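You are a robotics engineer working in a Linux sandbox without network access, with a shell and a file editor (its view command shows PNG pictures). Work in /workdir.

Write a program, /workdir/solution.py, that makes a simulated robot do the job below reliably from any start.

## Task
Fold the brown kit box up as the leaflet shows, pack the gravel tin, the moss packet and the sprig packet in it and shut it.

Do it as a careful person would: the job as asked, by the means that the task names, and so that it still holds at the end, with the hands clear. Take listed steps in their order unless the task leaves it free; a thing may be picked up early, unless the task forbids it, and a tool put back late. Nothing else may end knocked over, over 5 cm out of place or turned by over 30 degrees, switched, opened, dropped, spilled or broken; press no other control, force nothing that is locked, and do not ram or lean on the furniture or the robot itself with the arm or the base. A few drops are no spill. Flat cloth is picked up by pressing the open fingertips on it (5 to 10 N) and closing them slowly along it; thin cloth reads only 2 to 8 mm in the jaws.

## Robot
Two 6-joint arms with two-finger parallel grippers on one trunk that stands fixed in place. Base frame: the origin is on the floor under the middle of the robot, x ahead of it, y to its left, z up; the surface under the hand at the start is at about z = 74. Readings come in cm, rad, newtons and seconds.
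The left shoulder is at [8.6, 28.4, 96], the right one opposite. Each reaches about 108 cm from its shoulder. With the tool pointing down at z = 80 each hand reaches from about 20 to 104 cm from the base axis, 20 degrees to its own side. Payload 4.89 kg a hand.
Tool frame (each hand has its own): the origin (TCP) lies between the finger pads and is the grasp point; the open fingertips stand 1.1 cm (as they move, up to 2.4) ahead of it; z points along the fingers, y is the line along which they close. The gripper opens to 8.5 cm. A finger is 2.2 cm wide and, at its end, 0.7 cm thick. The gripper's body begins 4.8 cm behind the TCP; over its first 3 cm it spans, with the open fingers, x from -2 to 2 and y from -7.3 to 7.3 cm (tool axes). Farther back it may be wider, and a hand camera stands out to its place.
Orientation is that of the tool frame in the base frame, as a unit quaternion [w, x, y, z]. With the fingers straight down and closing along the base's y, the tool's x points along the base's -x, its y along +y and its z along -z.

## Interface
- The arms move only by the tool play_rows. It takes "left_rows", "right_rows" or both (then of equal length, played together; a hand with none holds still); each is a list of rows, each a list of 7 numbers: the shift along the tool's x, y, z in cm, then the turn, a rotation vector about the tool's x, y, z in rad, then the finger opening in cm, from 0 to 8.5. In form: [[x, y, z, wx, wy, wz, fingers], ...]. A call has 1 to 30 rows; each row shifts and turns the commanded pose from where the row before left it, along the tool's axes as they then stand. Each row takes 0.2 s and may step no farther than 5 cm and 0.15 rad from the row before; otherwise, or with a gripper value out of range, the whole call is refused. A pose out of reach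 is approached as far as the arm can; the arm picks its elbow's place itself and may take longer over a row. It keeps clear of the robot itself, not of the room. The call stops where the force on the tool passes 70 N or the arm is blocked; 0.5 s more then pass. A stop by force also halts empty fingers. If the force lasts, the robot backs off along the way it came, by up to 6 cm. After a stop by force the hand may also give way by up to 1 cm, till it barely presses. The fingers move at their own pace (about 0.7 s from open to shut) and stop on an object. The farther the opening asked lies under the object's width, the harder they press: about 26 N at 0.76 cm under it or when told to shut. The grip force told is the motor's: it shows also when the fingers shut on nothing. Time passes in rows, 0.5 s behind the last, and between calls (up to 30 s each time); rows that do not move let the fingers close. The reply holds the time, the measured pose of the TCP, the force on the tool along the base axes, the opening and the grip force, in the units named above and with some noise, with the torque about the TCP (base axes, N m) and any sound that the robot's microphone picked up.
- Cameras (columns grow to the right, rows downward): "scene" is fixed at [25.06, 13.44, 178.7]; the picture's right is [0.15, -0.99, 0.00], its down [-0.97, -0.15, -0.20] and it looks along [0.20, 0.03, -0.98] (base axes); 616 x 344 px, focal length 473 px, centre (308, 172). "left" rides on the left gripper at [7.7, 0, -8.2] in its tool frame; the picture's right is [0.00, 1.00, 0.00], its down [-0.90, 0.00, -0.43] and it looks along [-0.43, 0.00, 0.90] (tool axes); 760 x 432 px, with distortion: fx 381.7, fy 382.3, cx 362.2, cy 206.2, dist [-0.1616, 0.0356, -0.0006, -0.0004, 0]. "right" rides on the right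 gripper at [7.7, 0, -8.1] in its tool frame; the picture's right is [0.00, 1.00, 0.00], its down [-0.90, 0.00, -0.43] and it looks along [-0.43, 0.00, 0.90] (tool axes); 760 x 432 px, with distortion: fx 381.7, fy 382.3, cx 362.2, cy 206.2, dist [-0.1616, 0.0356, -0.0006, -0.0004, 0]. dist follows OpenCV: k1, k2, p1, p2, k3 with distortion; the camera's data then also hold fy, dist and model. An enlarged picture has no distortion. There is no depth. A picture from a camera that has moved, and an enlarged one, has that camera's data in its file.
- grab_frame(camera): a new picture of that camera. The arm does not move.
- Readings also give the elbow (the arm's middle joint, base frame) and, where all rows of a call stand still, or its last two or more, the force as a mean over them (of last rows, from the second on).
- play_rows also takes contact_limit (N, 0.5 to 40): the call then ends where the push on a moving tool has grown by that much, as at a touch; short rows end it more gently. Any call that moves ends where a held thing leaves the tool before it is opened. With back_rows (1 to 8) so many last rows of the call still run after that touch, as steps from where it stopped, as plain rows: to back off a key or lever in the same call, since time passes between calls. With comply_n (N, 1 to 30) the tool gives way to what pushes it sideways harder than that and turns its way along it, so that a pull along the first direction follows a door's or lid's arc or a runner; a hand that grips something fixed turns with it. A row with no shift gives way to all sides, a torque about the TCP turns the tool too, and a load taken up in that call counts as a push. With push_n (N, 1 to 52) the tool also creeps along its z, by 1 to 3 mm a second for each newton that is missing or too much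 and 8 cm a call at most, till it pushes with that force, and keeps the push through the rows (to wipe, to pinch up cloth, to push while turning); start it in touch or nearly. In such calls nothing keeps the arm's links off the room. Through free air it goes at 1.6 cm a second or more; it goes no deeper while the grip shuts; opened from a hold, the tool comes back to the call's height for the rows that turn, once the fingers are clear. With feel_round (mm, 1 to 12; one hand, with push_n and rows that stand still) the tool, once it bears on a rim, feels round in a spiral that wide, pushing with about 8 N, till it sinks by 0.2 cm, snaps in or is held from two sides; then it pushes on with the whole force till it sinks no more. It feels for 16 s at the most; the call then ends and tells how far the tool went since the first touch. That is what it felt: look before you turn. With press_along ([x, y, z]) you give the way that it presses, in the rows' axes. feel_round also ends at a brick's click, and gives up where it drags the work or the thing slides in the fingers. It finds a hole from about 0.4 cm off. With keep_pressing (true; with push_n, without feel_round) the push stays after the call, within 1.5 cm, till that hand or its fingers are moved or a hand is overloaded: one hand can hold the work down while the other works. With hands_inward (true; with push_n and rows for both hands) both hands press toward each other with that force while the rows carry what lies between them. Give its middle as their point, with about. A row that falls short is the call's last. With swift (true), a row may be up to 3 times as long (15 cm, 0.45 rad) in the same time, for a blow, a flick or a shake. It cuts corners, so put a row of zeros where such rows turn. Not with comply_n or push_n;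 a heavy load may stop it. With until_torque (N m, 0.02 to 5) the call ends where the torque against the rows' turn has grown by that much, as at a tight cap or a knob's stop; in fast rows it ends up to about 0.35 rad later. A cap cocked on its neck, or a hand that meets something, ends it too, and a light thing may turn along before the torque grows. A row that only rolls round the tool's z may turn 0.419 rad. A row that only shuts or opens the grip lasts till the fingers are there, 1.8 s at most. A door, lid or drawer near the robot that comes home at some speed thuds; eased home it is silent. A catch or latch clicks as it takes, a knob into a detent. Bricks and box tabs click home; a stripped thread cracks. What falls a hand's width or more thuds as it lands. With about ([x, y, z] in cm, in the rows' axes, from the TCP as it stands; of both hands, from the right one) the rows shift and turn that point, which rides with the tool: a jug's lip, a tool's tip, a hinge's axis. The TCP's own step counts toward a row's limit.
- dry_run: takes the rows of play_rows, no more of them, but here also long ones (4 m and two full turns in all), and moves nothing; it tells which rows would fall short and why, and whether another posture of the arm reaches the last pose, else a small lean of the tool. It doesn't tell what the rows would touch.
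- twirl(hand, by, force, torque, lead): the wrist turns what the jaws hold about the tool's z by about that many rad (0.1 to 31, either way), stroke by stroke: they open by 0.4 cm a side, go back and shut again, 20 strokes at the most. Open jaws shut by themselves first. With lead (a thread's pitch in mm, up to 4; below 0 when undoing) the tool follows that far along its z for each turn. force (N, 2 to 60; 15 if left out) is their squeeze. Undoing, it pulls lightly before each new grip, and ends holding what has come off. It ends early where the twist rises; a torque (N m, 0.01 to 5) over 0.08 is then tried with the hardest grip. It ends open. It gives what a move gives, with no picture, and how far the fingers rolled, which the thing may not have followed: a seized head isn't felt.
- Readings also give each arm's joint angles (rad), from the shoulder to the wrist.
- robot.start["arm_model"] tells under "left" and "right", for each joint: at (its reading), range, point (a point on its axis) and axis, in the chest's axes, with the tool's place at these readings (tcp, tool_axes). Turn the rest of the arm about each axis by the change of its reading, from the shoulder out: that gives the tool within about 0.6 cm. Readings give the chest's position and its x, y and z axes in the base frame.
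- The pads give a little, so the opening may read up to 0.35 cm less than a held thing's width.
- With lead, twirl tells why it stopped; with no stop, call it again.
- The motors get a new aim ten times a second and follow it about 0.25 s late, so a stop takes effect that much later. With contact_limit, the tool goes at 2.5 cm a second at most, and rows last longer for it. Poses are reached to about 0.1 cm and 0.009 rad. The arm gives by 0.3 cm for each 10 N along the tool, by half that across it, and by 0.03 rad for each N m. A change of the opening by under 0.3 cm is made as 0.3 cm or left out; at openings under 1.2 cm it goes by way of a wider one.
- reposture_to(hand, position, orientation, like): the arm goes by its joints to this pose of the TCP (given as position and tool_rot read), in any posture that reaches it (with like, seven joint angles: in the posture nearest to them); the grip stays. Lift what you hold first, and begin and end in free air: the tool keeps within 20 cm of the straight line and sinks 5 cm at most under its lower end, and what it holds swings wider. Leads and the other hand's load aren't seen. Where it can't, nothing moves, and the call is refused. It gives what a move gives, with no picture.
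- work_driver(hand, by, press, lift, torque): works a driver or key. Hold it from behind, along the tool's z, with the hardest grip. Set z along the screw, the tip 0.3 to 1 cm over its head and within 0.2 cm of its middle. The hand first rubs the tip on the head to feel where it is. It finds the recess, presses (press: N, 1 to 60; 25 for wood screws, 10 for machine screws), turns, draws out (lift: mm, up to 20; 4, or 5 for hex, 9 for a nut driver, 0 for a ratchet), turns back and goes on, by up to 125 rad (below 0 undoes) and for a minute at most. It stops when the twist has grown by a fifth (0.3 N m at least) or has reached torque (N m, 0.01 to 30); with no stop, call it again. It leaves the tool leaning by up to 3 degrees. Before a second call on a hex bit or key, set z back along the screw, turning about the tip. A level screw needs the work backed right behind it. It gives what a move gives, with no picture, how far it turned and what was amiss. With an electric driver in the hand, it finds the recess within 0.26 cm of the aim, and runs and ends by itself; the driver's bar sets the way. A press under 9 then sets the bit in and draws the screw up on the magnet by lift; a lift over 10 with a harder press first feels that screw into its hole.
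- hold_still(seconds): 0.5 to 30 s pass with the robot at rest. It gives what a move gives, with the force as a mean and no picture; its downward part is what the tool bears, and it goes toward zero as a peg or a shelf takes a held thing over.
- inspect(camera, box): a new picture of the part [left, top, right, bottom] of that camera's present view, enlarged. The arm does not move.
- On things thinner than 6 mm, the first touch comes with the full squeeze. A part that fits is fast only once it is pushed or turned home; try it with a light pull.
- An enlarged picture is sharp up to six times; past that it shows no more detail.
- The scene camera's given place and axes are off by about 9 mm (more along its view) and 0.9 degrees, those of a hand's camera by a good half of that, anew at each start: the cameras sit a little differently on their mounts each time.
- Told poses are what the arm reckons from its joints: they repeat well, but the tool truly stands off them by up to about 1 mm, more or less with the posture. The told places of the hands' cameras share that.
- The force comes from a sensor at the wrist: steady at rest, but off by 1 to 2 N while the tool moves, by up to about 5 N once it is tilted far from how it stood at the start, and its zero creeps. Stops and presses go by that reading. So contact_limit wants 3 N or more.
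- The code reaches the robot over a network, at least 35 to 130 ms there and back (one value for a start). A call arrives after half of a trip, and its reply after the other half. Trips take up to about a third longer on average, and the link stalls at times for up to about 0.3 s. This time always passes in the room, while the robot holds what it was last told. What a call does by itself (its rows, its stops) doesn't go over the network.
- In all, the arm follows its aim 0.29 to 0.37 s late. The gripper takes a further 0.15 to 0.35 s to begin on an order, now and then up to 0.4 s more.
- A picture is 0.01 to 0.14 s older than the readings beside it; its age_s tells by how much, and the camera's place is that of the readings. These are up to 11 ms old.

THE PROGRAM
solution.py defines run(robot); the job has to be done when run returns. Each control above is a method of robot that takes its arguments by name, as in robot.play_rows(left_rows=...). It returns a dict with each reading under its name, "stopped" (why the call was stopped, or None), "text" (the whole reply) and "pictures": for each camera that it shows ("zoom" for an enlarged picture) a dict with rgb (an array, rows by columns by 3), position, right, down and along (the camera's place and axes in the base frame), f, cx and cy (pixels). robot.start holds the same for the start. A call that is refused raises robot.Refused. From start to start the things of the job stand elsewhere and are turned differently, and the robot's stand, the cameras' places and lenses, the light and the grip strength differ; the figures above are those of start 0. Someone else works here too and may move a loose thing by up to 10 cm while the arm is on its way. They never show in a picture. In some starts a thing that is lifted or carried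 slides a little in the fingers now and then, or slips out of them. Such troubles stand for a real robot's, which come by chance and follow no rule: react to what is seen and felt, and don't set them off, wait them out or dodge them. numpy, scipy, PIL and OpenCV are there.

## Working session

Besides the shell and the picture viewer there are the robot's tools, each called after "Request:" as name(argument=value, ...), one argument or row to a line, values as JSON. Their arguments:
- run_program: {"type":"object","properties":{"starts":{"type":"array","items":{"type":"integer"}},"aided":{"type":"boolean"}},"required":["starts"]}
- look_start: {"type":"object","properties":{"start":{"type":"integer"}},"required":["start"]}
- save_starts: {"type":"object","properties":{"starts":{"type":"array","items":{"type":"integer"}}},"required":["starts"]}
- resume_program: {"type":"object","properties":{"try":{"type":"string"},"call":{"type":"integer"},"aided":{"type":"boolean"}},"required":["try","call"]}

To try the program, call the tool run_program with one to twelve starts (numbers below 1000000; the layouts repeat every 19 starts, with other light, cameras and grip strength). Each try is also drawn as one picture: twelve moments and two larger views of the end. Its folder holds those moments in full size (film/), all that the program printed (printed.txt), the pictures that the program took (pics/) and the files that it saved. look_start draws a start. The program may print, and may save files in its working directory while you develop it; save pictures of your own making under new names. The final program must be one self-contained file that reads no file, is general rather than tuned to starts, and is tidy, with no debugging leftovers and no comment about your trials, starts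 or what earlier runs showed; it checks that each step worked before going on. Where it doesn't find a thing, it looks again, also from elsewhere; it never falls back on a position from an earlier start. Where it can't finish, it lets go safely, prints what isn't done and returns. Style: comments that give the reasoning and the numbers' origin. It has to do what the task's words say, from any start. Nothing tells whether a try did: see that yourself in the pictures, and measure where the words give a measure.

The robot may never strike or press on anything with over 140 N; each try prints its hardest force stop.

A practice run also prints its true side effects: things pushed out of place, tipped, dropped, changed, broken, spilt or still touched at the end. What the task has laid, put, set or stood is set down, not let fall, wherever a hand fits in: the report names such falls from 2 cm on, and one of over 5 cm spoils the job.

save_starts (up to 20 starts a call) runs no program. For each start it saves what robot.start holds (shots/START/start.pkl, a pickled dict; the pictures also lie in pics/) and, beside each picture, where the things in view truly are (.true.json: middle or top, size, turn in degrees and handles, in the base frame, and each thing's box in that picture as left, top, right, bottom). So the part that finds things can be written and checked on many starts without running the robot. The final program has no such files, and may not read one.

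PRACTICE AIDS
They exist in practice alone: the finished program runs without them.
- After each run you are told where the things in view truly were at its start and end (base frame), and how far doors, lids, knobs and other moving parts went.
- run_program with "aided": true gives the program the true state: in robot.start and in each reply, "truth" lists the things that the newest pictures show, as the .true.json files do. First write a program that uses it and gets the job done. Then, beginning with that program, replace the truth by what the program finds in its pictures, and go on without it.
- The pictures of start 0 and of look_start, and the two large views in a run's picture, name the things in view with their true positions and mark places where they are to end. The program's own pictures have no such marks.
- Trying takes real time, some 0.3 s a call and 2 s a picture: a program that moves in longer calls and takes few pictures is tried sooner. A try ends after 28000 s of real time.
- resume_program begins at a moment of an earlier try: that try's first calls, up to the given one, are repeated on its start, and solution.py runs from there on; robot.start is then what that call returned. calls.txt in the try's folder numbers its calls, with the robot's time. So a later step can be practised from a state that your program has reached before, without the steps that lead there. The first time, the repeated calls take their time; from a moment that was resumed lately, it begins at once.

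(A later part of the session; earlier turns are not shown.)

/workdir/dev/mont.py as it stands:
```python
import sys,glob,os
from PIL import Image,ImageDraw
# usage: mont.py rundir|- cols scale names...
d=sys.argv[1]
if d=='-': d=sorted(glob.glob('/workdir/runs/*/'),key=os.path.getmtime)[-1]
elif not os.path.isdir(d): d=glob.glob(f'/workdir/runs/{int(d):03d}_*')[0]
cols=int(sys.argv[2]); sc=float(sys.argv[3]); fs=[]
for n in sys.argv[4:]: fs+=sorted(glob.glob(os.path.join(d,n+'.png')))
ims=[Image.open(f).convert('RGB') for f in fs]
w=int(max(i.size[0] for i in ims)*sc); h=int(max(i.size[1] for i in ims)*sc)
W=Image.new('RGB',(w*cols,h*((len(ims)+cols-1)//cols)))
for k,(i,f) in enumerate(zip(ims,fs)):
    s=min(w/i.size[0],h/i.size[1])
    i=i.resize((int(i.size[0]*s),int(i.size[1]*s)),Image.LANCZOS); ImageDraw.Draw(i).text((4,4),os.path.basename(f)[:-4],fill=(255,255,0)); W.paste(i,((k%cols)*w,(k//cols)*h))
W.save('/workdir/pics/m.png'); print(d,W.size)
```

```bash
cd /workdir && cat src/b_arms*.py; sed -n 1,330p src/f_job*.py
```

```text
# ---------------------------------------------------------------- arms

def too_close(hand, pose):
    """The level shift that the wrist lacks to be clear of its own arm's base; mostly none.

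    By the arm's model the wrist lies 24.2 cm behind the TCP and the first joint's axis stands at
    (6, 42). The robot keeps the two 28.5 cm apart; 30 leaves a margin.
    """
    wrist = pose.position - 24.2 * pose.rotation[:, 2]
    outward = (wrist - vec(6, 42 if hand == "left" else -42, 0)) * (1, 1, 0)
    radius = np.linalg.norm(outward)
    return max(0, 30 - radius) * outward / radius


class Arms:
    """Moves the hands along absolute poses; the robot itself takes only relative rows."""

    ROWS_PER_CALL = 30
    TURN_PER_ROW = 0.13  # rad; a row may turn 0.15

    def __init__(self, robot):
        self.robot = robot
        # What may spoil an attempt; the last two arise where a picture shows nothing to fit.
        self.hitches = (Trouble, robot.Refused, ValueError, cv2.error)
        self.reply = robot.start
        self.clicks = 0
        self.aim = {hand: self.measured(hand) for hand in HANDS}

    def measured(self, hand):
        w, x, y, z = self.reply[hand + "_tool_rot"]
        return Pose(vec(*self.reply[hand + "_position"]),
                    Rotation.from_quat([x, y, z, w]).as_matrix(),
                    float(np.clip(self.width(hand), 0, 8.5)))

    def width(self, hand):
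        return self.reply[hand + "_grip_width"]

    def force(self, hand):
        return vec(*self.reply[hand + "_wrist_force"])

    def fingertips(self, hand, finger=0):
        position, rotation, opening = self.measured(hand)
        return position + rotation @ vec(0, finger * opening / 2, tip_ahead(opening))

    def sync(self, hand):
        """Take the measured pose for the commanded one: true after a stop, and in free air."""
        self.aim[hand] = self.measured(hand)._replace(opening=self.aim[hand].opening)

    def note(self, reply):
        self.reply = reply
        for line in reply["text"].splitlines():
            if line.startswith("heard"):
                self.clicks += line.count("click")

    def wait(self, seconds=0.5):
        self.note(self.robot.hold_still(seconds=seconds))

    def picture(self, hand):
        return self.robot.grab_frame(camera=hand)["pictures"][hand]

    def cut_into_rows(self, paths, step):
        """One pose per row and hand; the hands pass their n-th waypoints together."""
        last = {hand: self.aim[hand] for hand in paths}
        poses = {hand: [] for hand in paths}
        for index in range(max(map(len, paths.values()))):
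            goal = {hand: path[min(index, len(path) - 1)] for hand, path in paths.items()}
            shift = {hand: goal[hand].position - last[hand].position for hand in paths}
            twist = {hand: Rotation.from_matrix(last[hand].rotation.T @ goal[hand].rotation)
                     .as_rotvec() for hand in paths}
            count = int(np.ceil(max(1, *(np.linalg.norm(s) / step for s in shift.values()),
                                    *(np.linalg.norm(t) / self.TURN_PER_ROW
                                      for t in twist.values()))))
            for hand in paths:
                poses[hand] += [
                    Pose(last[hand].position + part * shift[hand],
                         last[hand].rotation @ Rotation.from_rotvec(part * twist[hand]).as_matrix(),
                         goal[hand].opening)
                    for part in np.arange(1, count + 1) / count]
            last = goal
        return poses

    def rows(self, hand, poses):
        rows, last = [], self.aim[hand]
        for pose in poses:
            shift = last.rotation.T @ (pose.position - last.position)
            twist = Rotation.from_matrix(last.rotation.T @ pose.rotation).as_rotvec()
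            rows.append([float(value) for value in (*shift, *twist, pose.opening)])
            last = pose
        return rows

    def move(self, step=4.0, touch=None, carrying=False, **paths):
        """Follow a pose or a list of poses with one hand or both, `step` cm a row.

        With `touch` (N) the move ends at a contact of that force, and tells whether it did.
        Card that leaves the pads also stops a call, as a thing lost; unless the hand is
        `carrying` something, that is harmless and the path goes on.
        """
        paths = {hand: [path] if isinstance(path, Pose) else list(path)
                 for hand, path in paths.items()}
        poses = self.cut_into_rows(paths, step)
        options = {} if touch is None else {"contact_limit": touch}
        for _ in range(40):
            chunk = {hand: poses[hand][:self.ROWS_PER_CALL] for hand in poses}
            rows = {hand + "_rows": self.rows(hand, chunk[hand]) for hand in chunk}
            self.note(self.robot.play_rows(**rows, **options))
            stopped = self.reply["stopped"]
            short = re.search(r".*out of reach.*", self.reply["text"])
            in_row = re.search(r"row (\d+)", stopped or "")
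            done = int(in_row.group(1)) - 1 if in_row else self.ROWS_PER_CALL - 1
            for hand in chunk:
                self.aim[hand] = chunk[hand][min(done, len(chunk[hand]) - 1)]
                if stopped or short:
                    self.sync(hand)
            if short:
                raise Trouble(short.group(0))
            if not stopped:
                poses = {hand: poses[hand][self.ROWS_PER_CALL:] for hand in poses}
                if not any(poses.values()):
                    return False
            elif touch is not None and "as much as was asked" in stopped:
                return True
            elif "left the tool" in stopped and not carrying:
                # Cut anew, since the first of the remaining rows now starts from the stop.
                poses = self.cut_into_rows({hand: poses[hand][done:] for hand in poses}, 4.5)
            else:
                raise Trouble(stopped)
        raise Trouble("the arm keeps stopping")

    def go(self, hand, path, **options):
        return self.move(**{hand: path}, **options)

    def travel(self, **goals):
        """Go through free air and come to rest there, which clears the aims of old errors.

        A half turn is made with the camera passing the robot's side.
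        """
        paths = {}
        for hand, goal in goals.items():
            start, paths[hand] = self.aim[hand], [goal]
            bearings = [np.degrees(np.arctan2(pose.rotation[1, 0], pose.rotation[0, 0])) % 360
                        for pose in (start, goal)]
            if np.ptp(bearings) > 150:
                paths[hand].insert(0, Pose((start.position + goal.position) / 2,
                                           turn(Z, np.mean(bearings)) @ tool(X), goal.opening))
        self.move(**paths)
        self.wait()
        for hand in goals:
            self.sync(hand)

    def grip(self, hand, opening):
        self.go(hand, [self.aim[hand]._replace(opening=opening)] * 2)

    def shift(self, hand, offset, **options):
        aim = self.aim[hand]
        return self.go(hand, aim._replace(position=aim.position + offset), **options)

    def press(self, hand, force):
        """Push straight down with `force` and keep it up while the other hand works."""
        _, rotation, opening = self.aim[hand]
        self.note(self.robot.play_rows(
            **{hand + "_rows": [[0, 0, 0, 0, 0, 0, float(opening)]] * 5}, push_n=force,
            keep_pressing=True, press_along=[float(value) for value in rotation.T @ -Z]))
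        self.sync(hand)

    def ease_off(self, hand, offset):
        """Back away by `offset` from a press, which left the aim deeper than it is known."""
        self.shift(hand, offset)
        self.sync(hand)


# ---------------------------------------------------------------- the job

class Job:
    """The leaflet's steps, each with the looks and checks that go with it."""

    def __init__(self, robot):
        self.arms = Arms(robot)
        self.scene = Scene()
        self.place = None  # where the box is meant to stand for the steps at hand
        self.set_down = set()  # the items that the hand has laid in the box

    # ---- looking

    def tip(self, point, rotation, opening, finger=0):
        return self.scene.box.tip(point, rotation, opening, finger)

    def fingertips(self, hand, finger=0):
        return self.scene.box.from_base(self.arms.fingertips(hand, finger))

    def views(self, *hands):
        return [View(self.arms.picture(hand), hand, self.scene.mounts) for hand in hands]

    def hover(self, poses, hands=HANDS, creases=()):
        """Go to `poses()` and look; if the box is not where it was, follow it and look again."""
        for _ in range(3):
            self.arms.travel(**{hand: pose._replace(position=pose.position + too_close(hand, pose))
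                                for hand, pose in poses().items()})
            if self.scene.fit_box(self.views(*hands), creases) < 1.5:
                return
        raise Trouble("the box keeps moving")

    def overview(self, creases=(), height=28):
        self.hover(lambda: dict(left=self.tip((2, 28, height), tool(Y), 8.5),
                                right=self.tip((2, -14, height), tool(-Y), 8.5)), creases=creases)

    def scan_table(self, shapes=({},)):
        """Look over the whole table, first toward its near edge and then toward its back."""
        table, views = Frame(0, 0, 0, self.scene.table_z), []
        for y, lean in ((40, 14), (25, -3)):
            self.arms.travel(left=table.tip((38, y, 44), tool(-X, lean), 8.5),
                             right=table.tip((38, y - 52, 44), tool(-X, lean), 8.5))
            views += self.views(*HANDS)
        self.scene.search_box(views, shapes)
        return views

    def survey(self):
        views = self.scan_table()
        self.scene.find_items(views)
        self.scene.measure_room(views)

    def calibrate(self):
        """Views far apart at one heading show a camera's roll, other headings its shift, and
        low ones tell shift from tilt."""
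        views = []
        for left, right in (((0, 38, 26, tool(-X, 15)), (0, 0, 26, tool(-X, 15))),
                            ((0, 0, 26, tool(-X, 15)), (0, -38, 26, tool(-X, 15))),
                            ((0, 28, 26, tool(Y)), (0, -16, 26, tool(-Y))),
                            ((0, 36, 12, tool(Y)), (0, -15, 12, tool(-Y))),
                            ((0, 24, 14, tool(-Y)), (0, -14, 14, tool(Y)))):
            self.arms.travel(left=self.tip(left[:3], left[3], 8.5),
                             right=self.tip(right[:3], right[3], 8.5))
            views += self.views(*HANDS)
        self.scene.calibrate(views)

    # ---- placing the blank

    def work_place(self, y):
        """Square to the robot, at a handy 46 cm if that leaves table beside each side wall.

        A finger needs 16 cm from the middle; 3 cm more are for the errors of seeing and sliding.
        """
        near, far = self.scene.near_edge, self.scene.far_limit
        room = min(19, (far - near) / 2)
        return Frame(np.clip(46, near + room, far - room), y, 0, self.scene.table_z)

    def slide_blank(self, goal):
        """Push the blank over the table under both hands' open pads, set far apart."""
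        arms, scene, box = self.arms, self.scene, self.scene.box
        start, end = vec(box.x, box.y, box.yaw), vec(goal.x, goal.y, goal.yaw)
        # The pads creep over the card by a fifth of their way, and so go that much farther.
        way = [Frame(*(start + part * (end - start)), 0) for part in np.linspace(0, 1.2, 9)]
        paths = {}
        for hand, side, places in (("left", 1, range(28, 7, -4)), ("right", -1, [-15])):
            for y in places:
                spot = vec(3 if hand == "left" else 0, y, 0)
                # The fingers fold along their closing line, so they are dragged across it.
                heading = (way[-1].to_base(spot) - way[0].to_base(spot)) @ way[4].rotation
                heading *= np.sign(heading @ vec(-1, 0.3 * side, 0)) / np.linalg.norm(heading)
                path = [frame.tip(spot, tool(heading), 8.5) for frame in way]
                if not any(too_close(hand, pose).any() for pose in path):
                    break
            self.touch_card(hand, spot[:2], tool(heading), 8.5)
            # The arm gives 0.3 cm to 10 N, so aiming 0.7 cm too low presses with about 20 N.
            paths[hand] = [pose._replace(position=pose.position
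                                         + (arms.fingertips(hand)[2] - 0.7) * Z) for pose in path]
        scene.table_z = np.mean([arms.fingertips(hand)[2] for hand in HANDS]) - CARD
        arms.move(step=0.5, touch=40, **paths)
        arms.move(**{hand: arms.aim[hand]._replace(position=arms.aim[hand].position + 9 * Z)
                     for hand in HANDS})
        scene.box = Frame(*end, scene.table_z)

    def drag_tray(self, goal):
        """Once the front wall is locked, it is a handle."""
        point = vec(0, WALL_MIDDLE, 2.6)
        self.pinch("right", point, tool(-X), 3 * CARD)
        self.arms.go("right", goal.tip(point, tool(-X), 0), step=2)
        self.unpinch("right")
        self.scene.box = goal

    def bring_to_place(self):
        scene, goal = self.scene, self.place
        is_tray = scene.folds.get("front wall", 0) > 80
        move = self.drag_tray if is_tray else self.slide_blank
        for _ in range(7):
            # Turned first and carried sideways after, the lid keeps off what stands behind it.
            askew = abs(scene.box.yaw) > 12
            move(self.work_place(min(goal.y, scene.box.y + 4)) if askew else goal)
            self.overview(height=28 if is_tray else 20)
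            if scene.box.gap(goal) < 2:
                return
        raise Trouble("the box does not slide")

    def square_up(self):
        """Bring the blank to where both arms reach all round it, clear of the items."""
        scene = self.scene
        x = self.work_place(0).x
        in_line = [y for name in scene.items for item_x, y, _ in scene.item_outline(name)
                   if abs(item_x - x) < 16]
        # Between y = 22 and 28 the right arm still reaches the front and the left one the back.
        self.place = self.work_place(np.clip(max(in_line, default=0) - FRONT_END + 4, 22, 28))
        self.overview(height=20)
        self.bring_to_place()

    # ---- ways of handling card

    def touch_card(self, hand, spot, rotation, opening):
        """Come down briskly to 1.6 cm, then creep on till the table bears the fingertips."""
        self.arms.travel(**{hand: self.tip((*spot, 9), rotation, opening)})
        if (self.arms.go(hand, self.tip((*spot, 1.6), rotation, opening), step=0.5, touch=12)
                or not self.arms.go(hand, self.tip((*spot, -0.6), rotation, opening),
                                    step=0.15, touch=4)):
            raise Trouble("the card is not felt where it is seen")

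    def hold_down(self, hand, spot, lean, force=45):
        """Press the card onto the table with both fingertips, leaning out of the way.

        45 N keep it still against a push of 20 N. Set wider apart, the fingers would splay.
        """
        self.touch_card(hand, spot, tool(np.sign(lean) * Y, 0, lean), 3.5)
        self.arms.press(hand, force)

    def crease(self, hand, hinge, outward, length, rotation, angle, opening=8.5):
        """Raise a flat panel with the inner face of one finger and fold it over to `angle`.

        No finger gets under card that lies flat, so the pad is pressed against the panel's cut
        edge and takes it up by friction. Once the panel stays up a little, the finger goes
        under it. After six seconds at `angle` the crease keeps 0.6 of it.
        """
        arms = self.arms
        finger = int(np.sign(rotation[:, 1] @ outward))

        def at(reach, height, lean=5):
            return self.tip(vec(*hinge, height) + reach * outward,
                            turn(np.cross(Z, outward), lean) @ rotation, opening, finger)

        arms.go(hand, [at(length + 0.7, 9), at(length + 0.7, 0.6)])
        arms.go(hand, at(length + 0.7, -0.3), step=0.1, touch=3)
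        ground = max(self.fingertips(hand, finger)[2], -0.08)
        unloaded = arms.force(hand)
        # The tip scrapes along the table, or it would ride over the edge. 12 N on the edge
        # lifts the panel and stays well under the push at which the held card slides.
        radius = length - 0.5
        arms.go(hand, [at(length + 0.6, ground - 0.15), at(radius, ground - 0.15)], step=0.2)
        for _ in range(3):
            missing = 12 - (arms.force(hand) - unloaded) @ self.scene.box.rotation @ outward
            if abs(missing) < 1.5:
                break
            radius -= np.clip(missing / 24, -0.4, 0.4)  # arm and pad give 1 cm to 24 N
            arms.go(hand, at(radius, ground - 0.15), step=0.15)
        # The arc tightens as the crease's resistance builds up, which it does over 25 degrees.
        arc = [(radius - np.interp(a, (0, 25), (0, 0.2)), a) for a in np.linspace(3, 70, 24)]
        arms.go(hand, [at(r * cos(a), ground + r * sin(a)) for r, a in arc], step=0.5)
        arms.go(hand, [at(length * cos(70) + 0.8, length * sin(70) + 0.3),
                       at(length + 0.5, length * sin(70)), at(length + 0.5, 0.9)], step=1.5)
        radius, face = length - 1.1, CARD / 2
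        up = [at(length * cos(a) + face * sin(a), max(0.9, length * sin(a) - 1.1))
              for a in np.arange(30, 91, 7.5)]
        over = [at(radius * cos(a) + face * sin(a), face + radius * sin(a) - face * cos(a),
                   np.interp(a, (90, 160), (5, 10))) for a in np.linspace(90, angle, 9)]
        arms.go(hand, up + over[1:], step=1)
        arms.wait(6)
        arms.go(hand, over[-2::-1] + [at(1.5, length - 1), at(1.5, 9)], step=1.5)

    def fold_ear(self, hand, sx, sy, lean, end):
        """Sweep an ear in to the angle `end` with the shut fingers, round its side wall.

        At 3 cm over the table the knuckles pass above the wall, which leans out 0.7 cm there.
        """
        hinge, rotation = vec(sx * (HALF_X + 0.7), sy * EAR_HINGE, 3), tool(sy * Y, lean)
        # The shut fingers are 2.2 cm wide, 1.4 cm thick at the tips and 2.5 cm just behind them.
        corners = vec(*[(1.1 * u, half * v, -back) for u in (1, -1) for v in (1, -1)
                        for half, back in ((0.7, 0), (1.25, 0.6), (1.25, 2.3 / cos(lean)))])

        def at(angle, gap=0.0, lift=0.0):
            along = vec(-sx * sin(angle), sy * cos(angle), 0)
            outer = vec(sx * cos(angle), sy * sin(angle), 0)
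            return self.tip(hinge + touching(corners @ rotation.T, along, outer, 4.2)
                            + gap * outer + lift * Z, rotation, 0)

        self.arms.go(hand, [at(0, 1.5, 7), at(0, 1.5)])
        self.arms.go(hand, [at(a) for a in np.linspace(0, end, 19)], step=1)
        self.arms.wait(6)
        self.arms.go(hand, [at(a) for a in np.linspace(end, 70, 6)] + [at(70, 0.3, 7)], step=2)

    def pinch(self, hand, point, rotation, thickness):
        """Take a standing wall between the pads."""
        arms = self.arms
        arms.travel(**{hand: self.tip(point - 9 * rotation[:, 2], rotation, 3)})
        if arms.go(hand, self.tip(point, rotation, 3), step=0.5, touch=8):
            raise Trouble("a finger has landed on the wall it was to take")
        arms.go(hand, [self.tip(point, rotation, 0)] * 4)
        self.check_pinch(hand, thickness)

    def check_pinch(self, hand, thickness):
        """The pads' give makes a wall read a little thinner, a slanted grip a little thicker."""
        if not thickness - 0.2 < self.arms.width(hand) < thickness + 0.4:
            raise Trouble("the wall is not between the fingers")

    def unpinch(self, hand, distance=9):
        self.arms.grip(hand, 3)
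        self.arms.sync(hand)
        self.arms.shift(hand, -distance * self.arms.aim[hand].rotation[:, 2])

    def rocked(self, point, rotation, pivot, angle):
        """The pose of a hand that pinches the box at `point` and tips it about an edge along x."""
        tipped = turn(X, angle)
        return self.tip(pivot + tipped @ (point - pivot), tipped @ rotation, 0)

    # ---- the leaflet's steps

    def look_while_holding(self, hand, pose, creases):
        self.arms.travel(**{hand: pose})
        if self.scene.fit_box(self.views(hand), creases) > 2.5:
            raise Trouble("the box has slid from under the holding hand")

    def look_from_front(self, creases=()):
        self.look_while_holding("right", self.tip((0, -18, 16), tool(-Y), 8.5), creases)

    def look_from_back(self, creases=(), y=42):
        self.look_while_holding("left", self.tip((0, y, 17), tool(Y), 8.5), creases)

    def hold_floor(self):
        """Have the left hand hold the floor down, unless it does so already."""
        if self.fingertips("left")[2] > 1.5:
            self.hover(lambda: dict(left=self.tip((0, 6, 14), tool(Y, 0, 30), 3.5),
                                    right=self.tip((0, -22, 18), tool(-Y), 8.5)), hands=["right"])
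            self.hold_down("left", (0, 4), 30)
            self.look_from_front()

    def fold_until(self, name, least, expected, fold, look):
        """Fold a panel and look at it, until it stays at `least` degrees or more."""
        for _ in range(3):
            if self.scene.folds.get(name, 0) < least:
                fold()
                self.scene.folds[name] = expected
                look([name])
        if self.scene.folds[name] < least:
            raise Trouble(f"the {name} does not stay folded")

    def raise_sides(self):
        """Step 2. The ears stop a side wall at 137 degrees, so it comes back to about 77."""
        self.hold_floor()
        for side, sx in SIDES.items():
            fold = partial(self.crease, "right", (sx * HALF_X, -4), sx * X, WALL, tool(-Y), 137)
            self.fold_until(f"{side} side", 66, 75, fold, self.look_from_front)

    def fold_front_ears(self):
        """Step 3, in front. From 146 degrees an ear comes back to 80, clear of the front wall."""
        self.hold_floor()
        for side, sx in SIDES.items():
            fold = partial(self.fold_ear, "right", sx, -1, 0, 146)
            self.fold_until(f"{side} front ear", 70, 80, fold, self.look_from_front)
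        self.arms.ease_off("left", 12 * Z)

    def fold_back_ears(self):
        """Step 3, at the back. These ears must stand square, or they keep the back wall open.

        At the near ear the left wrist leans away from its own arm.
        """
        self.hover(lambda: dict(left=self.tip((0, 30, 18), tool(Y), 8.5),
                                right=self.tip((0, -4, 14), tool(-Y, 0, -30), 4)),
                   hands=["left"], creases=SIDE_WALLS)
        self.hold_down("right", (0, -2), -30)
        self.look_from_back(y=30)
        for side, sx in SIDES.items():
            fold = partial(self.fold_ear, "left", sx, 1, 0 if sx > 0 else 20, 160)
            self.fold_until(f"{side} back ear", 75, 88, fold, partial(self.look_from_back, y=30))
        self.arms.ease_off("right", 12 * Z)

    def bend_front_wall_over(self, grip_point, holder):
        """Get under the flat front end and lead it up and over, till the inner wall lies level."""
        arms, slanted = self.arms, tool(-X, 0, -30)

        def tipped(angles):
            return [self.rocked(grip_point, holder, vec(0, HALF_Y, 0), -a) for a in angles]

        def raising(angle):
            along, outer = vec(0, -cos(angle), sin(angle)), vec(0, -sin(angle), -cos(angle))
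            return self.tip(vec(-1, -HALF_Y, CARD / 2) + 9.7 * along + CARD / 2 * outer
                            - 0.8 * slanted[:, 1], slanted, 0)

        def rolling(angle):
            rotation = tool(-X, 0, np.interp(angle, (0, 90), (-30, 0)))
            along, outer = vec(0, sin(angle), cos(angle)), vec(0, -cos(angle), sin(angle))
            hinge = vec(-1, -HALF_Y + 0.67 * sin(angle / 2), 5.46 + 0.67 * cos(angle / 2))
            corners = vec(*[(0, half * v, -back) for v in (1, -1)
                            for half, back in ((0.7, 0), (1.25, 0.6))])
            return self.tip(hinge + touching(corners @ rotation.T, along, outer, 3.5), rotation, 0)

        # Tipping the tray back by 9 degrees lifts the front end 4.8 cm: room for a finger.
        arms.go("left", tipped((3, 6, 9)), step=0.5)
        arms.go("right", [self.tip((-1, y, z), slanted, 0)
                          for y, z in ((-24, 6), (-21.5, 1.6), (-20.3, 0.8))], step=1.5)
        arms.go("left", tipped((6, 3, 0)), step=0.3)
        arms.press("left", 15)
        arms.go("right", [raising(a) for a in range(15, 91, 5)]
                + [rolling(a) for a in range(5, 81, 5)], step=1)
        # The wall would spring out if let go, so the inner finger keeps it down while the hand
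        # opens and the outer finger goes behind the front wall.
        arms.go("right", self.tip((-1, -5.6, 6), tool(-X), 0), step=0.4)
```

```bash
cd /workdir && cat src/e_scene.py; cat src/d_eyes.py; cat dev/replay.py; cat dev/base.py
```

```text
class Scene:
    """What is known of the table: the box's pose and creases, the items, the room there is."""

    def __init__(self):
        self.mounts = {hand: np.zeros(6) for hand in HANDS}  # shift in cm, turn in degrees
        self.table_z = 74.0  # as the robot's data sheet has it, until a finger has felt it
        self.box = None
        self.folds = {}
        self.items = {}
        self.near_edge = self.far_limit = None

    def solids(self, values, creases=()):
        """The box at the pose values[:3], with the rest as the angles of `creases`."""
        frame = Frame(*values[:3], self.table_z)
        return [frame.to_base(solid)
                for solid in box_solids({**self.folds, **dict(zip(creases, values[3:]))})]

    def search_box(self, views, shapes=({},)):
        """Try the box at every heading on each large patch of card, folded in each of `shapes`."""
        def score(values):
            return overlap(views, self.solids(values), card=1)

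        # The flat blank covers 1480 cm2 and the shut box 350; the arms may hide half of either.
        patches = [patch for view in views
                   for patch in view.patches("card", self.table_z, 150, 3000)]
        if not patches:
            raise Trouble("no brown card in sight")
        found = []
        for shape in shapes:
            self.folds.update(shape)
            middle = np.concatenate(box_solids(self.folds))[:, 1].mean()
            starts = [(x + middle * sin(yaw), y - middle * cos(yaw), yaw)
                      for x, y in patches for yaw in range(-180, 180, 30)]
            starts.sort(key=score, reverse=True)
            if self.box is not None:
                starts.insert(0, (self.box.x, self.box.y, self.box.yaw))
            found += [(*climb(score, start, (4, 4, 8)), shape) for start in starts[:6]]
        pose, _, shape = max(found, key=lambda entry: entry[1])
        self.box = Frame(*pose, self.table_z)
        self.folds.update(shape)

    def misfit(self, views, solids):
        """Table seen inside the outline, and card 6 to 25 px outside it, per card inside it."""
        card = table = stray = 0
        for view in views:
            cover = view.cover(solids)
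            near, far = (cv2.dilate(cover, np.ones((size, size))) for size in (13, 51))
            card += view.count(cover, card=1)
            table += view.count(cover, table=1)
            stray += view.count(far - near, card=1)
        return max(table, stray) / max(card, 1)

    def fit_box(self, views, creases=()):
        """Measure the box's pose, and the angles of `creases`; gives how far it has moved."""
        def solids_of(values):
            return self.solids(values, creases)

        expected = vec(self.box.x, self.box.y, self.box.yaw,
                       *(self.folds.get(name, 0) for name in creases))

        def score(values):
            # A panel hidden within the outline stays at the angle that is expected of it.
            return (overlap(views, solids_of(values), card=1)
                    - 2 * np.abs(values - expected)[3:].sum())

        guess = expected
        for index in range(3, len(guess)):
            guess = max([guess] + [np.where(np.arange(len(guess)) == index, angle, guess)
                                   for angle in range(0, 121, 15)], key=score)
        guess, _ = climb(score, guess, (2, 2, 4) + (12,) * len(creases), halvings=3)
        values, errors, misses = fit_edges(views, solids_of, guess,
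                                           vec(3, 3, 5, *[4] * len(creases)))
        # The fingers pass edges at 0.7 cm, so the fit has to be sure to a fifth of that. A wrong
        # fit leaves well over 7 % of the card unexplained, a right one only its blurred rim.
        close = np.abs(np.concatenate(misses)) < 2
        if (close.sum() < 25 or errors[:2].max() > 0.15 or errors[2] > 0.5
                or self.misfit(views, solids_of(values)) > 0.07):
            raise Trouble("the box is not seen where and as it should be")
        before, self.box = self.box, Frame(*values[:3], self.table_z)
        self.folds.update(zip(creases, values[3:]))
        return self.box.gap(before)

    def calibrate(self, views):
        """Fit both cameras' mounts, which are told only to about 0.5 cm and 0.5 degrees.

        Only the true mounts let all the views agree on one pose of the blank.
        """
        def solids_of(values):
            self.mounts.update(zip(HANDS, values[3:].reshape(2, 6)))
            return self.solids(values)

        guess = vec(self.box.x, self.box.y, self.box.yaw, *np.zeros(12))
        values, _, misses = fit_edges(views, solids_of, guess, vec(3, 3, 5, *[0.5] * 12),
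                                      reaches=(30, 20, 12, 6, 3, 3))
        # Glare may blind a view or two; a wrong fit finds next to no edges in most of them.
        if sum(np.count_nonzero(np.abs(part) < 2) < 15 for part in misses) > 2:
            solids_of(guess)
            raise Trouble("the views of the blank disagree")
        self.box = Frame(*values[:3], self.table_z)

    def item_solids(self, name, values, margin=1.0):
        frame = Frame(*values, self.table_z)
        return [frame.to_base(item_solid(name) * (margin, margin, 1))]

    def find_item(self, views, name):
        """Find an item by its colour and outline; tells whether it is in sight."""
        length, width, colour, _ = ITEMS[name]
        own = {"white": 1, colour: 1}
        # Its own colour round it counts double against it. That rules out the corners and scraps
        # of the leaflet, which is as white as the tin.
        around = {"table": 1, "card": 1, "green": 1, "pink": 1, colour: -2}

        def score(values):
            return overlap(views, self.item_solids(name, values), card=-1, **own)

        def clearness(values):
            """In the best view, the lesser of the right colours' shares inside and round it."""
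            shares = [0]
            for view in views:
                inside = view.cover(self.item_solids(name, values))
                ring = view.cover(self.item_solids(name, values, 1.5)) & (1 - inside)
                area = cv2.countNonZero(inside)
                if area > 400 and ring.any() and view.count(inside, **{colour: 1}) > area / 20:
                    shares.append(min(view.count(inside, **own) / area,
                                      view.count(ring, **around) / cv2.countNonZero(ring)))
            return max(shares)

        starts = [(x, y, yaw) for view in views
                  for x, y in view.patches(colour, self.table_z + ITEM_HEIGHT, 3, 80)
                  for yaw in ((0,) if length == width else (0, 45, 90, 135))]
        starts.sort(key=clearness, reverse=True)
        found = [climb(score, start, (1, 1, 0 if length == width else 16), halvings=5)[0]
                 for start in starts[:3]]
        best = max(found, key=clearness, default=None)
        if best is None or clearness(best) < 0.6:  # print and shaded sides take up to a third
            return False
        self.items[name] = Frame(best[0], best[1], (best[2] + 90) % 180 - 90, self.table_z)
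        for view in views:  # so that the glare on a packet is not taken for the tin
            view.colour["white"] &= view.cover([self.item_outline(name)]) == 0
        return True

    def find_items(self, views):
        """The items in sight. The tin, being merely white, is looked for last."""
        return [name for name in reversed(ITEMS) if self.find_item(views, name)]

    def item_outline(self, name):
        return self.items[name].to_base(item_solid(name))

    def clearance(self, points, name):
        """The least level distance of `points` from the box and the items other than `name`."""
        solids = (self.solids((self.box.x, self.box.y, self.box.yaw))[1:]
                  + [self.item_outline(other) for other in self.items if other != name])
        return min((-cv2.pointPolygonTest(outline, point[:2], True) for solid in solids
                    for outline in [cv2.convexHull(np.float32(solid[:, :2]))]
                    for point in points if point[2] < solid[:, 2].max()), default=np.inf)

    def measure_room(self, views):
        """The table's near edge, and the least x at which something stands behind the blank."""
        xs, ys = np.arange(5, 75, 0.5), np.arange(-20, 62.0)
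        grid = np.stack(np.broadcast_arrays(xs, ys[:, None], self.table_z), axis=-1)
        known = (self.solids((self.box.x, self.box.y, self.box.yaw))
                 + [self.item_outline(name) for name in self.items])
        table = free = False
        for view in views:
            pixels = view.project(grid)
            # The margin takes in the error of the cameras' mounts, about 1 cm on the table.
            things = cv2.dilate(view.cover(known), np.ones((17, 17)))
            table = table | (view.sample(view.colour["table"], pixels) > 0.5)
            free = free | table | (view.sample(things, pixels) > 0.5)
        # The arms hide the edge in many rows of the grid, which only ever makes it seem farther.
        self.near_edge = np.percentile(xs[table.argmax(axis=1)], 25)
        blocked = cv2.erode(np.uint8(~free), np.ones((3, 3))).astype(bool) & (xs > self.box.x)
        blocked[:, -1] = True
        self.far_limit = xs[blocked.argmax(axis=1)].min() - 0.5


# ---------------------------------------------------------------- eyes

CLIPPED = 252  # from here up, a channel may truly be brighter than it reads


def table_colour(pixels):
    """The teal table top's red, green and blue; with little of it in view, its usual ones."""
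    u, _, v = np.log(pixels / pixels[:, 1:2]).T
    table = pixels[(u < -0.17) & (np.abs(v + 0.06) < 0.2)]
    # Its red is the last to clip, and so is the measure of its brightness.
    red = np.median(table[:, 0]) if len(table) > 2000 else 105
    true = table[(table[:, 1] < CLIPPED) & (table[:, 0] > red / 2)]
    return red * (np.median(true / true[:, :1], axis=0) if len(true) > 2000 else vec(1, 1.42, 1.34))


def restore_highlights(rgb, clipped):
    """Work out clipped channels from the one that is left; `rgb` is relative to the table.

    Where red has clipped and blue has not, it is card; where red is left, it is table. White
    things would have to lie in 1.7 times the usual light to be either, and are left as they are.
    """
    card = vec(1.55, 0.91, 0.71)
    warm = clipped[..., :1]
    light = np.where(warm, rgb[..., 2:] / card[2], rgb[..., :1])
    known = (light < 1.35) & ~(warm & clipped[..., 2:])
    return np.where(clipped & known, np.maximum(rgb, light * np.where(warm, card, 1)), rgb)


class View:
    """One picture of a hand's camera, freed of distortion and sorted into colours.

    Colours are told apart by log(R/G) and log(B/G), which shade leaves alone, and are taken
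    relative to the teal table top, which cancels the camera's colour cast.
    """

    SIZE = (960, 560)  # holds the whole picture once its barrel distortion is undone
    CARD_EDGE = 0.28  # half the way from the table's colour to the card's

    def __init__(self, picture, hand, mounts):
        self.hand, self.mounts = hand, mounts
        self.told_position = vec(*picture["position"])
        self.told_axes = np.column_stack([picture[key] for key in ("right", "down", "along")])
        self.focal, self.centre = picture["f"], np.array(self.SIZE) / 2
        lens = vec([picture["f"], 0, picture["cx"]],
                   [0, picture.get("fy", picture["f"]), picture["cy"]], [0, 0, 1])
        pinhole = vec([self.focal, 0, self.centre[0]], [0, self.focal, self.centre[1]], [0, 0, 1])
        maps = cv2.initUndistortRectifyMap(lens, vec(*picture.get("dist", [0] * 5)), None,
                                           pinhole, self.SIZE, cv2.CV_32FC1)
        smooth = cv2.GaussianBlur(np.asarray(picture["rgb"], np.float32), (0, 0), 0.9)
        rgb = cv2.remap(smooth, *maps, cv2.INTER_LINEAR) + 4
        lit = rgb[..., 1] > 28  # any darker, the grain drowns the colour
        table = table_colour(rgb[lit])
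        red, green, blue = np.moveaxis(restore_highlights(rgb / table, rgb > CLIPPED), 2, 0)
        u, v = np.log(red / green), np.log(blue / green)
        self.off_table = np.hypot(u, v).astype(np.float32)
        # Typical (u, v): card (0.53, -0.25), the moss packet (0.1, -0.8), the sprig packet
        # (0.56, 0.27), the tin's white lid (0.38, -0.05). Glare fades the packets toward white.
        card = lit & (u > 0.36) & (u < 0.8) & (v < -0.15) & (v > -0.55)
        moss = lit & (u < 0.3) & (v < -0.25)
        sprig = (green > 0.35) & (u > 0.36) & (u < 0.9) & (v > 0.14)
        # In the box the card's glow warms the tin, to a u - v of 0.67; the card there lies beyond.
        pale = (green > 0.55) & (u > 0.23) & (u < 0.55) & (u - v < 0.67) & (v > -0.3) & (v < 0.2)
        self.colour = {"table": lit & (self.off_table < 0.2), "card": card, "green": moss,
                       "pink": sprig, "white": pale & ~(moss | sprig)}

    def camera(self):
        """Where the camera truly is: its told pose, put right by the error of its mount."""
        mount = self.mounts[self.hand]
        return (self.told_position + self.told_axes @ mount[:3],
                self.told_axes @ turn(mount[3:], 1))

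    def project(self, points):
        """Pixels of points in the base frame; NaN for those beside or behind the camera."""
        position, axes = self.camera()
        local = (points - position) @ axes
        depth = np.where(local[..., 2:] > 1, local[..., 2:], np.nan)
        return self.centre + self.focal * local[..., :2] / depth

    def on_level(self, pixels, height):
        position, axes = self.camera()
        rays = np.insert((pixels - self.centre) / self.focal, 2, 1, axis=-1) @ axes.T
        return position + rays * (height - position[2]) / rays[..., 2:]

    @staticmethod
    def sample(image, pixels):
        pixels = np.nan_to_num(pixels, nan=-9).astype(np.float32)
        return cv2.remap(image.astype(np.float32), pixels, None, cv2.INTER_LINEAR)

    def hulls(self, solids):
        """All corners' pixels, and for each solid the indices of those round its outline."""
        pixels = self.project(np.concatenate(solids))
        hulls, first = [], 0
        for solid in solids:
            own = pixels[first:first + len(solid)].astype(np.float32)
            if not np.isnan(own).any():
                hulls.append(first + cv2.convexHull(own, returnPoints=False).ravel())
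            first += len(solid)
        return pixels, hulls

    def cover(self, solids):
        pixels, hulls = self.hulls(solids)
        mask = np.zeros(self.SIZE[::-1], np.uint8)
        for hull in hulls:
            cv2.fillConvexPoly(mask, np.int32(16 * pixels[hull]), 1, shift=4)
        return mask

    def count(self, cover, **weights):
        """The pixels of each named colour within `cover`, weighted and summed."""
        return sum(weight * cv2.countNonZero(cover & self.colour[colour].view(np.uint8))
                   for colour, weight in weights.items())

    def card_edges(self, solids, reach):
        """Pair the model's outline with the card's edge against the table, `reach` px around.

        Gives the two corners of each piece of outline and the edge's pixel. An edge against
        anything else, such as a finger or the floor, is left out.
        """
        pixels, hulls = self.hulls(solids)
        pieces = [(a, b, part) for hull in hulls for a, b in zip(hull, np.roll(hull, -1))
                  for length in [min(np.linalg.norm(pixels[b] - pixels[a]), 2000)]
                  for part in np.arange(3, length - 2, 6) / length]
        if not pieces:
            return np.zeros(0, int), np.zeros(0, int), np.zeros((0, 2))
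        a, b, part = map(np.array, zip(*pieces))
        along = pixels[b] - pixels[a]
        points = pixels[a] + part[:, None] * along
        outward = along[:, ::-1] * (1, -1) / np.linalg.norm(along, axis=1, keepdims=True)

        def across(image, offsets):
            return self.sample(image, points[:, None] + offsets[:, None] * outward[:, None])

        offsets = np.arange(-reach, reach + 1.0)
        level = across(self.off_table, offsets) - self.CARD_EDGE
        crossing = ((level[:, :-1] > 0) & (level[:, 1:] <= 0)
                    & (across(self.colour["card"], offsets[:-1] - 2.5) > 0.5)
                    & (across(self.colour["table"], offsets[1:] + 2.5) > 0.5))
        nearest = np.where(crossing, np.abs(offsets[:-1] + 0.5), np.inf).argmin(axis=1)
        in_the_open = across(self.cover(solids), vec(2, 5)).max(axis=1) < 0.5
        found = np.flatnonzero(crossing.any(axis=1) & in_the_open)
        inner, outer = level[found, nearest[found]], level[found, nearest[found] + 1]
        offset = offsets[nearest[found]] + inner / (inner - outer)
        return a[found], b[found], points[found] + offset[:, None] * outward[found]

    def misses(self, solids, edges):
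        """How many pixels each edge lies outside its piece of the outline."""
        a, b, seen = edges
        pixels = self.project(np.concatenate(solids))
        along, to_edge = pixels[b] - pixels[a], seen - pixels[a]
        return np.nan_to_num((to_edge[:, 0] * along[:, 1] - to_edge[:, 1] * along[:, 0])
                             / np.linalg.norm(along, axis=1), nan=self.SIZE[0])

    def patches(self, colour, height, least, most):
        """The middles of the patches of a colour that cover `least` to `most` cm2."""
        mask = cv2.morphologyEx(self.colour[colour].view(np.uint8), cv2.MORPH_CLOSE,
                                np.ones((5, 5)))
        for contour in cv2.findContours(mask, cv2.RETR_LIST, cv2.CHAIN_APPROX_SIMPLE)[0]:
            outline = self.on_level(contour[:, 0].astype(float), height)[:, :2]
            moments = cv2.moments(outline.astype(np.float32))
            if least < moments["m00"] < most:
                yield moments["m10"] / moments["m00"], moments["m01"] / moments["m00"]


def climb(score, guess, strides, halvings=4):
    """Step each value up and down while `score` grows, then halve the strides."""
    best, top = vec(*guess), score(guess)
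    for halving in range(halvings):
        steps = [sign * step / 2**halving for step in np.diag(strides) if step.any()
                 for sign in (1, -1)]
        for _ in range(12):
            before = top
            for step in steps:
                value = score(best + step)
                if value > top:
                    best, top = best + step, value
            if top == before:
                break
    return best, top


def overlap(views, solids, **weights):
    """The weighted pixels inside the model's outline, less those that show the table."""
    return sum(view.count(view.cover(solids), table=-1, **weights) for view in views)


def fit_edges(views, solids_of, guess, spread, reaches=(12, 6, 3, 3)):
    """Least squares of the outline's misses, with `spread` as the guess's uncertainty.

    Gives the values, their standard errors and each view's misses.
    """
    values = guess
    for reach in reaches:
        solids = solids_of(values)
        edges = [view.card_edges(solids, reach) for view in views]

        def misses(values):
            solids = solids_of(values)
            return [view.misses(solids, found) for view, found in zip(views, edges)]

        # Solving for the step, in units of `spread`, keeps the solver from leaping at the start.
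        fit = least_squares(lambda step: np.concatenate([*misses(values + step * spread),
                                                         (values - guess) / spread + step]),
                            0 * spread, loss="cauchy", f_scale=reach / 3, max_nfev=12)
        values = values + fit.x * spread
    errors = spread * np.sqrt(np.diag(np.linalg.inv(fit.jac.T @ fit.jac + np.eye(len(guess)) / 10)))
    return values, errors, misses(values)


import glob,pickle,sys,time
for f in sorted(glob.glob('/workdir/src/*.py')): exec(open(f).read())
np.set_printoptions(precision=2, suppress=True, linewidth=220)
exec('def state'+open('/workdir/dev/z_debug.py').read().split('def state')[1].split('def run')[0])
def load(path):
    d=pickle.load(open(path,'rb')); S=Scene(); restore(S,d['state'])
    return d,S,[View(p,h,S.mounts) for h,p in d['pics']]
def find(run,start,k): return glob.glob(f'/workdir/runs/{run:03d}_start{start}/f{k:03d}_*.pkl')[0]
def straight(d,i):
    p=d['pics'][i][1]; K=vec([p['f'],0,p['cx']],[0,p['fy'],p['cy']],[0,0,1]); N=vec([p['f'],0,480],[0,p['f'],280],[0,0,1])
    return cv2.remap(np.ascontiguousarray(p['rgb'][:,:,::-1]),*cv2.initUndistortRectifyMap(K,vec(*p['dist']),None,N,(960,560),cv2.CV_32FC1),cv2.INTER_LINEAR)
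def classes(v):
    im=np.zeros((560,960,3),np.uint8)
    for k,c in (('table',(120,110,0)),('card',(60,120,190)),('green',(0,255,0)),('pink',(255,0,255)),('white',(255,255,255))): im[v.colour[k]]=c
    return im
def draw(im,v,solids,col=(0,0,255)):
    px,hs=v.hulls(solids)
    for h in hs: cv2.polylines(im,[np.int32(px[h]*16)],True,col,1,cv2.LINE_AA,4)
    return im
def sheet(ims,cols=2,sc=1):
    ims=[cv2.resize(i,None,fx=sc,fy=sc,interpolation=cv2.INTER_AREA) for i in ims]
    while len(ims)%cols: ims.append(ims[0]*0)
    cv2.imwrite('/workdir/pics/m.png',np.vstack([np.hstack(ims[i:i+cols]) for i in range(0,len(ims),cols)]))
import numpy as np, cv2, pickle, time
from scipy.spatial.transform import Rotation as Rot
np.set_printoptions(precision=2, suppress=True, linewidth=200)

def quat2R(q): return Rot.from_quat([q[1],q[2],q[3],q[0]]).as_matrix()
def R2quat(R):
    q=Rot.from_matrix(R).as_quat(); return [float(q[3]),float(q[0]),float(q[1]),float(q[2])]
def unit(v):
    v=np.asarray(v,float); return v/np.linalg.norm(v)
def frame(z,y=None,x=None):
    z=unit(z)
    if y is not None:
        y=np.asarray(y,float); y=unit(y-z*(y@z)); return np.c_[np.cross(y,z),y,z]
    x=np.asarray(x,float); x=unit(x-z*(x@z)); return np.c_[x,np.cross(z,x),z]

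class Bot:
    def __init__(s,robot):
        s.r=robot; s.last=robot.start
        s.grip={h:min(8.5,s.last[h+'_grip_width']) for h in('left','right')}
        s.cmd={h:s.pose(h) for h in s.grip}
    def sync(s,*hs):
        for h in hs: s.cmd[h]=s.pose(h)
    def pose(s,h): return np.array(s.last[h+'_position'],float),quat2R(s.last[h+'_tool_rot'])
    def rows(s,h,wps,n):
        p,R=s.cmd[h]; out=[]
        for (p1,R1,g),k in zip(wps,n):
            rv=Rot.from_matrix(R.T@R1).as_rotvec()/k; d=(np.asarray(p1,float)-p)/k
            for i in range(k):
                out.append([*map(float,R.T@d),*map(float,rv),float(g)])
                R=R@Rot.from_rotvec(rv).as_matrix()
            p=np.asarray(p1,float)
        return out
    def go(s,left=None,right=None,step=4.0,turn=0.13,**kw):
        W={h:w for h,w in(('left',left),('right',right)) if w is not None}
        for h in W:
            if isinstance(W[h],tuple): W[h]=[W[h]]
            L=[]
            for w in W[h]:
                if len(w)==3: s.grip[h]=w[2]
                L.append((np.asarray(w[0],float),w[1],s.grip[h]))
            W[h]=L
        m=max(len(w) for w in W.values()); n=[1]*m
        for h in W:
            W[h]+= [W[h][-1]]*(m-len(W[h]))
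            p,R=s.cmd[h]
            for i,(p1,R1,g) in enumerate(W[h]):
                n[i]=max(n[i],int(np.ceil(np.linalg.norm(p1-p)/step)),int(np.ceil(Rot.from_matrix(R.T@R1).magnitude()/turn)))
                p,R=p1,R1
        rows={h:s.rows(h,W[h],n) for h in W}
        for i in range(0,sum(n),30):
            s.last=s.r.play_rows(**{h+'_rows':rows[h][i:i+30] for h in W},**kw)
            if s.last['stopped']:
                if 'as much as was asked' not in s.last['stopped']: print('STOPPED',s.last['stopped'])
                s.sync(*W); break
            if 'out of reach' in s.last['text']:
                raise RuntimeError([l for l in s.last['text'].split('\n') if 'out of reach' in l])
        else:
            for h in W: s.cmd[h]=W[h][-1][:2]
        return s.last
    def press(s,h,f,d=(0,0,-1),n=5):
        R=s.cmd[h][1]
        s.last=s.r.play_rows(**{h+'_rows':[[0,0,0,0,0,0,s.grip[h]]]*n},push_n=f,keep_pressing=True,press_along=[float(v) for v in R.T@np.array(d,float)])
        s.sync(h)
    def wait(s,t=0.5):
        s.last=s.r.hold_still(seconds=t)
    def pic(s,cam,name=None,box=None):
        r=s.r.grab_frame(camera=cam) if box is None else s.r.inspect(camera=cam,box=box)
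        p=r['pictures'][cam if box is None else 'zoom']
        if name: 
            cv2.imwrite(name+'.png',p['rgb'][:,:,::-1]); pickle.dump((p,r.get('truth')),open(name+'.pkl','wb'))
        return p

PIV={'back wall':(0,9.65),'front wall':(0,-9.65),'left side':(-9.15,0),'right side':(9.15,0)}
FLAT={'back wall':((0,12.3),(0,9.65)),'front wall':((0,-12.3),(0,-9.65)),'inner wall':((0,-18.26),(0,-15.63)),'left back ear':((-11.8,12.27),(-11.86,9.35)),
'left front ear':((-11.8,-12.27),(-11.86,-9.35)),'left lid wing':((-10.77,24.5),(-8.67,24.15)),'left side':((-11.8,0),(-9.15,0)),'lid':((0,24.12),(0,14.95)),'lid flap':((0,35.47),(0,33.25)),
'right back ear':((11.8,12.27),(11.86,9.35)),'right front ear':((11.8,-12.27),(11.86,-9.35)),'right lid wing':((10.77,24.5),(8.67,24.15)),'right side':((11.8,0),(9.15,0)),'wall top':((0,-15.3),(0,-14.96))}
def things(r):
    t=r['truth']
    if isinstance(t,dict): t=t['things']
    return {x['name'].replace('brown kit box ',''):x for x in t}
class Box:
    def __init__(s,c,a): s.c=np.array([c[0],c[1],74.0]); s.a=a; s.R=Rot.from_euler('z',a).as_matrix()
    def P(s,x,y,z): return s.c+s.R@np.array([x,y,z],float)
    def F(s,z,y=None,x=None): return s.R@frame(z,y,x)
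    def inv(s,p): return s.R.T@(np.asarray(p)-s.c)
def true_box(r,flat=False):
    T=things(r); A=[(0,0)]; B=[T['brown kit box']['centre'][:2]]
    for n,t in T.items():
        if flat and n in FLAT: A+=list(FLAT[n]); B+=[t['centre'][:2],t['pivot'][:2]]
        elif n in PIV: A.append(PIV[n]); B.append(t['pivot'][:2])
    A=np.array(A,float);B=np.array(B,float); a=A-A.mean(0); b=B-B.mean(0)
    ang=np.arctan2((a[:,0]*b[:,1]-a[:,1]*b[:,0]).sum(),(a*b).sum()) if len(A)>2 else np.radians(T['brown kit box']['yaw'])
    R=np.array([[np.cos(ang),-np.sin(ang)],[np.sin(ang),np.cos(ang)]])
    return Box(B.mean(0)-R@A.mean(0),ang)
SH={'left side':'LS','right side':'RS','left front ear':'LFE','right front ear':'RFE','left back ear':'LBE','right back ear':'RBE','front wall':'FW','wall top':'WT','inner wall':'IW','back wall':'BW','lid':'LID','left lid wing':'LW','right lid wing':'RW','lid flap':'FL'}
HIDE=set()
def state(r,B=None):
    T=things(r); s=' '.join(f"{v}={T[k]['now']:.0f}" for k,v in SH.items() if k in T and abs(T[k]['now'])>0.4 and v not in HIDE)
    if 'brown kit box' in T:
        t=T['brown kit box']; s+=f" | {t['centre']} {t['yaw']:.0f} t{t['tilt']}"
    return s
def rep(b,B,tag,hands=('left','right')):
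    r=b.last; s=f'{tag:8s}'
    for h in hands: s+=f" {h[0]}:{B.inv(r[h+'_position'])} F{B.R.T@np.array(r[h+'_wrist_force'])}"
    snd=[l for l in r['text'].split('\n') if 'sound' in l.lower() or 'heard' in l.lower()]
    print(s,state(r),*snd)
```

```bash
cd /workdir && python3 dev/mont.py runs/109_start56 2 1 'pics/00[3489]_*' 'pics/01[34]_*'
```

```text
runs/109_start56 (1520, 1296)
```

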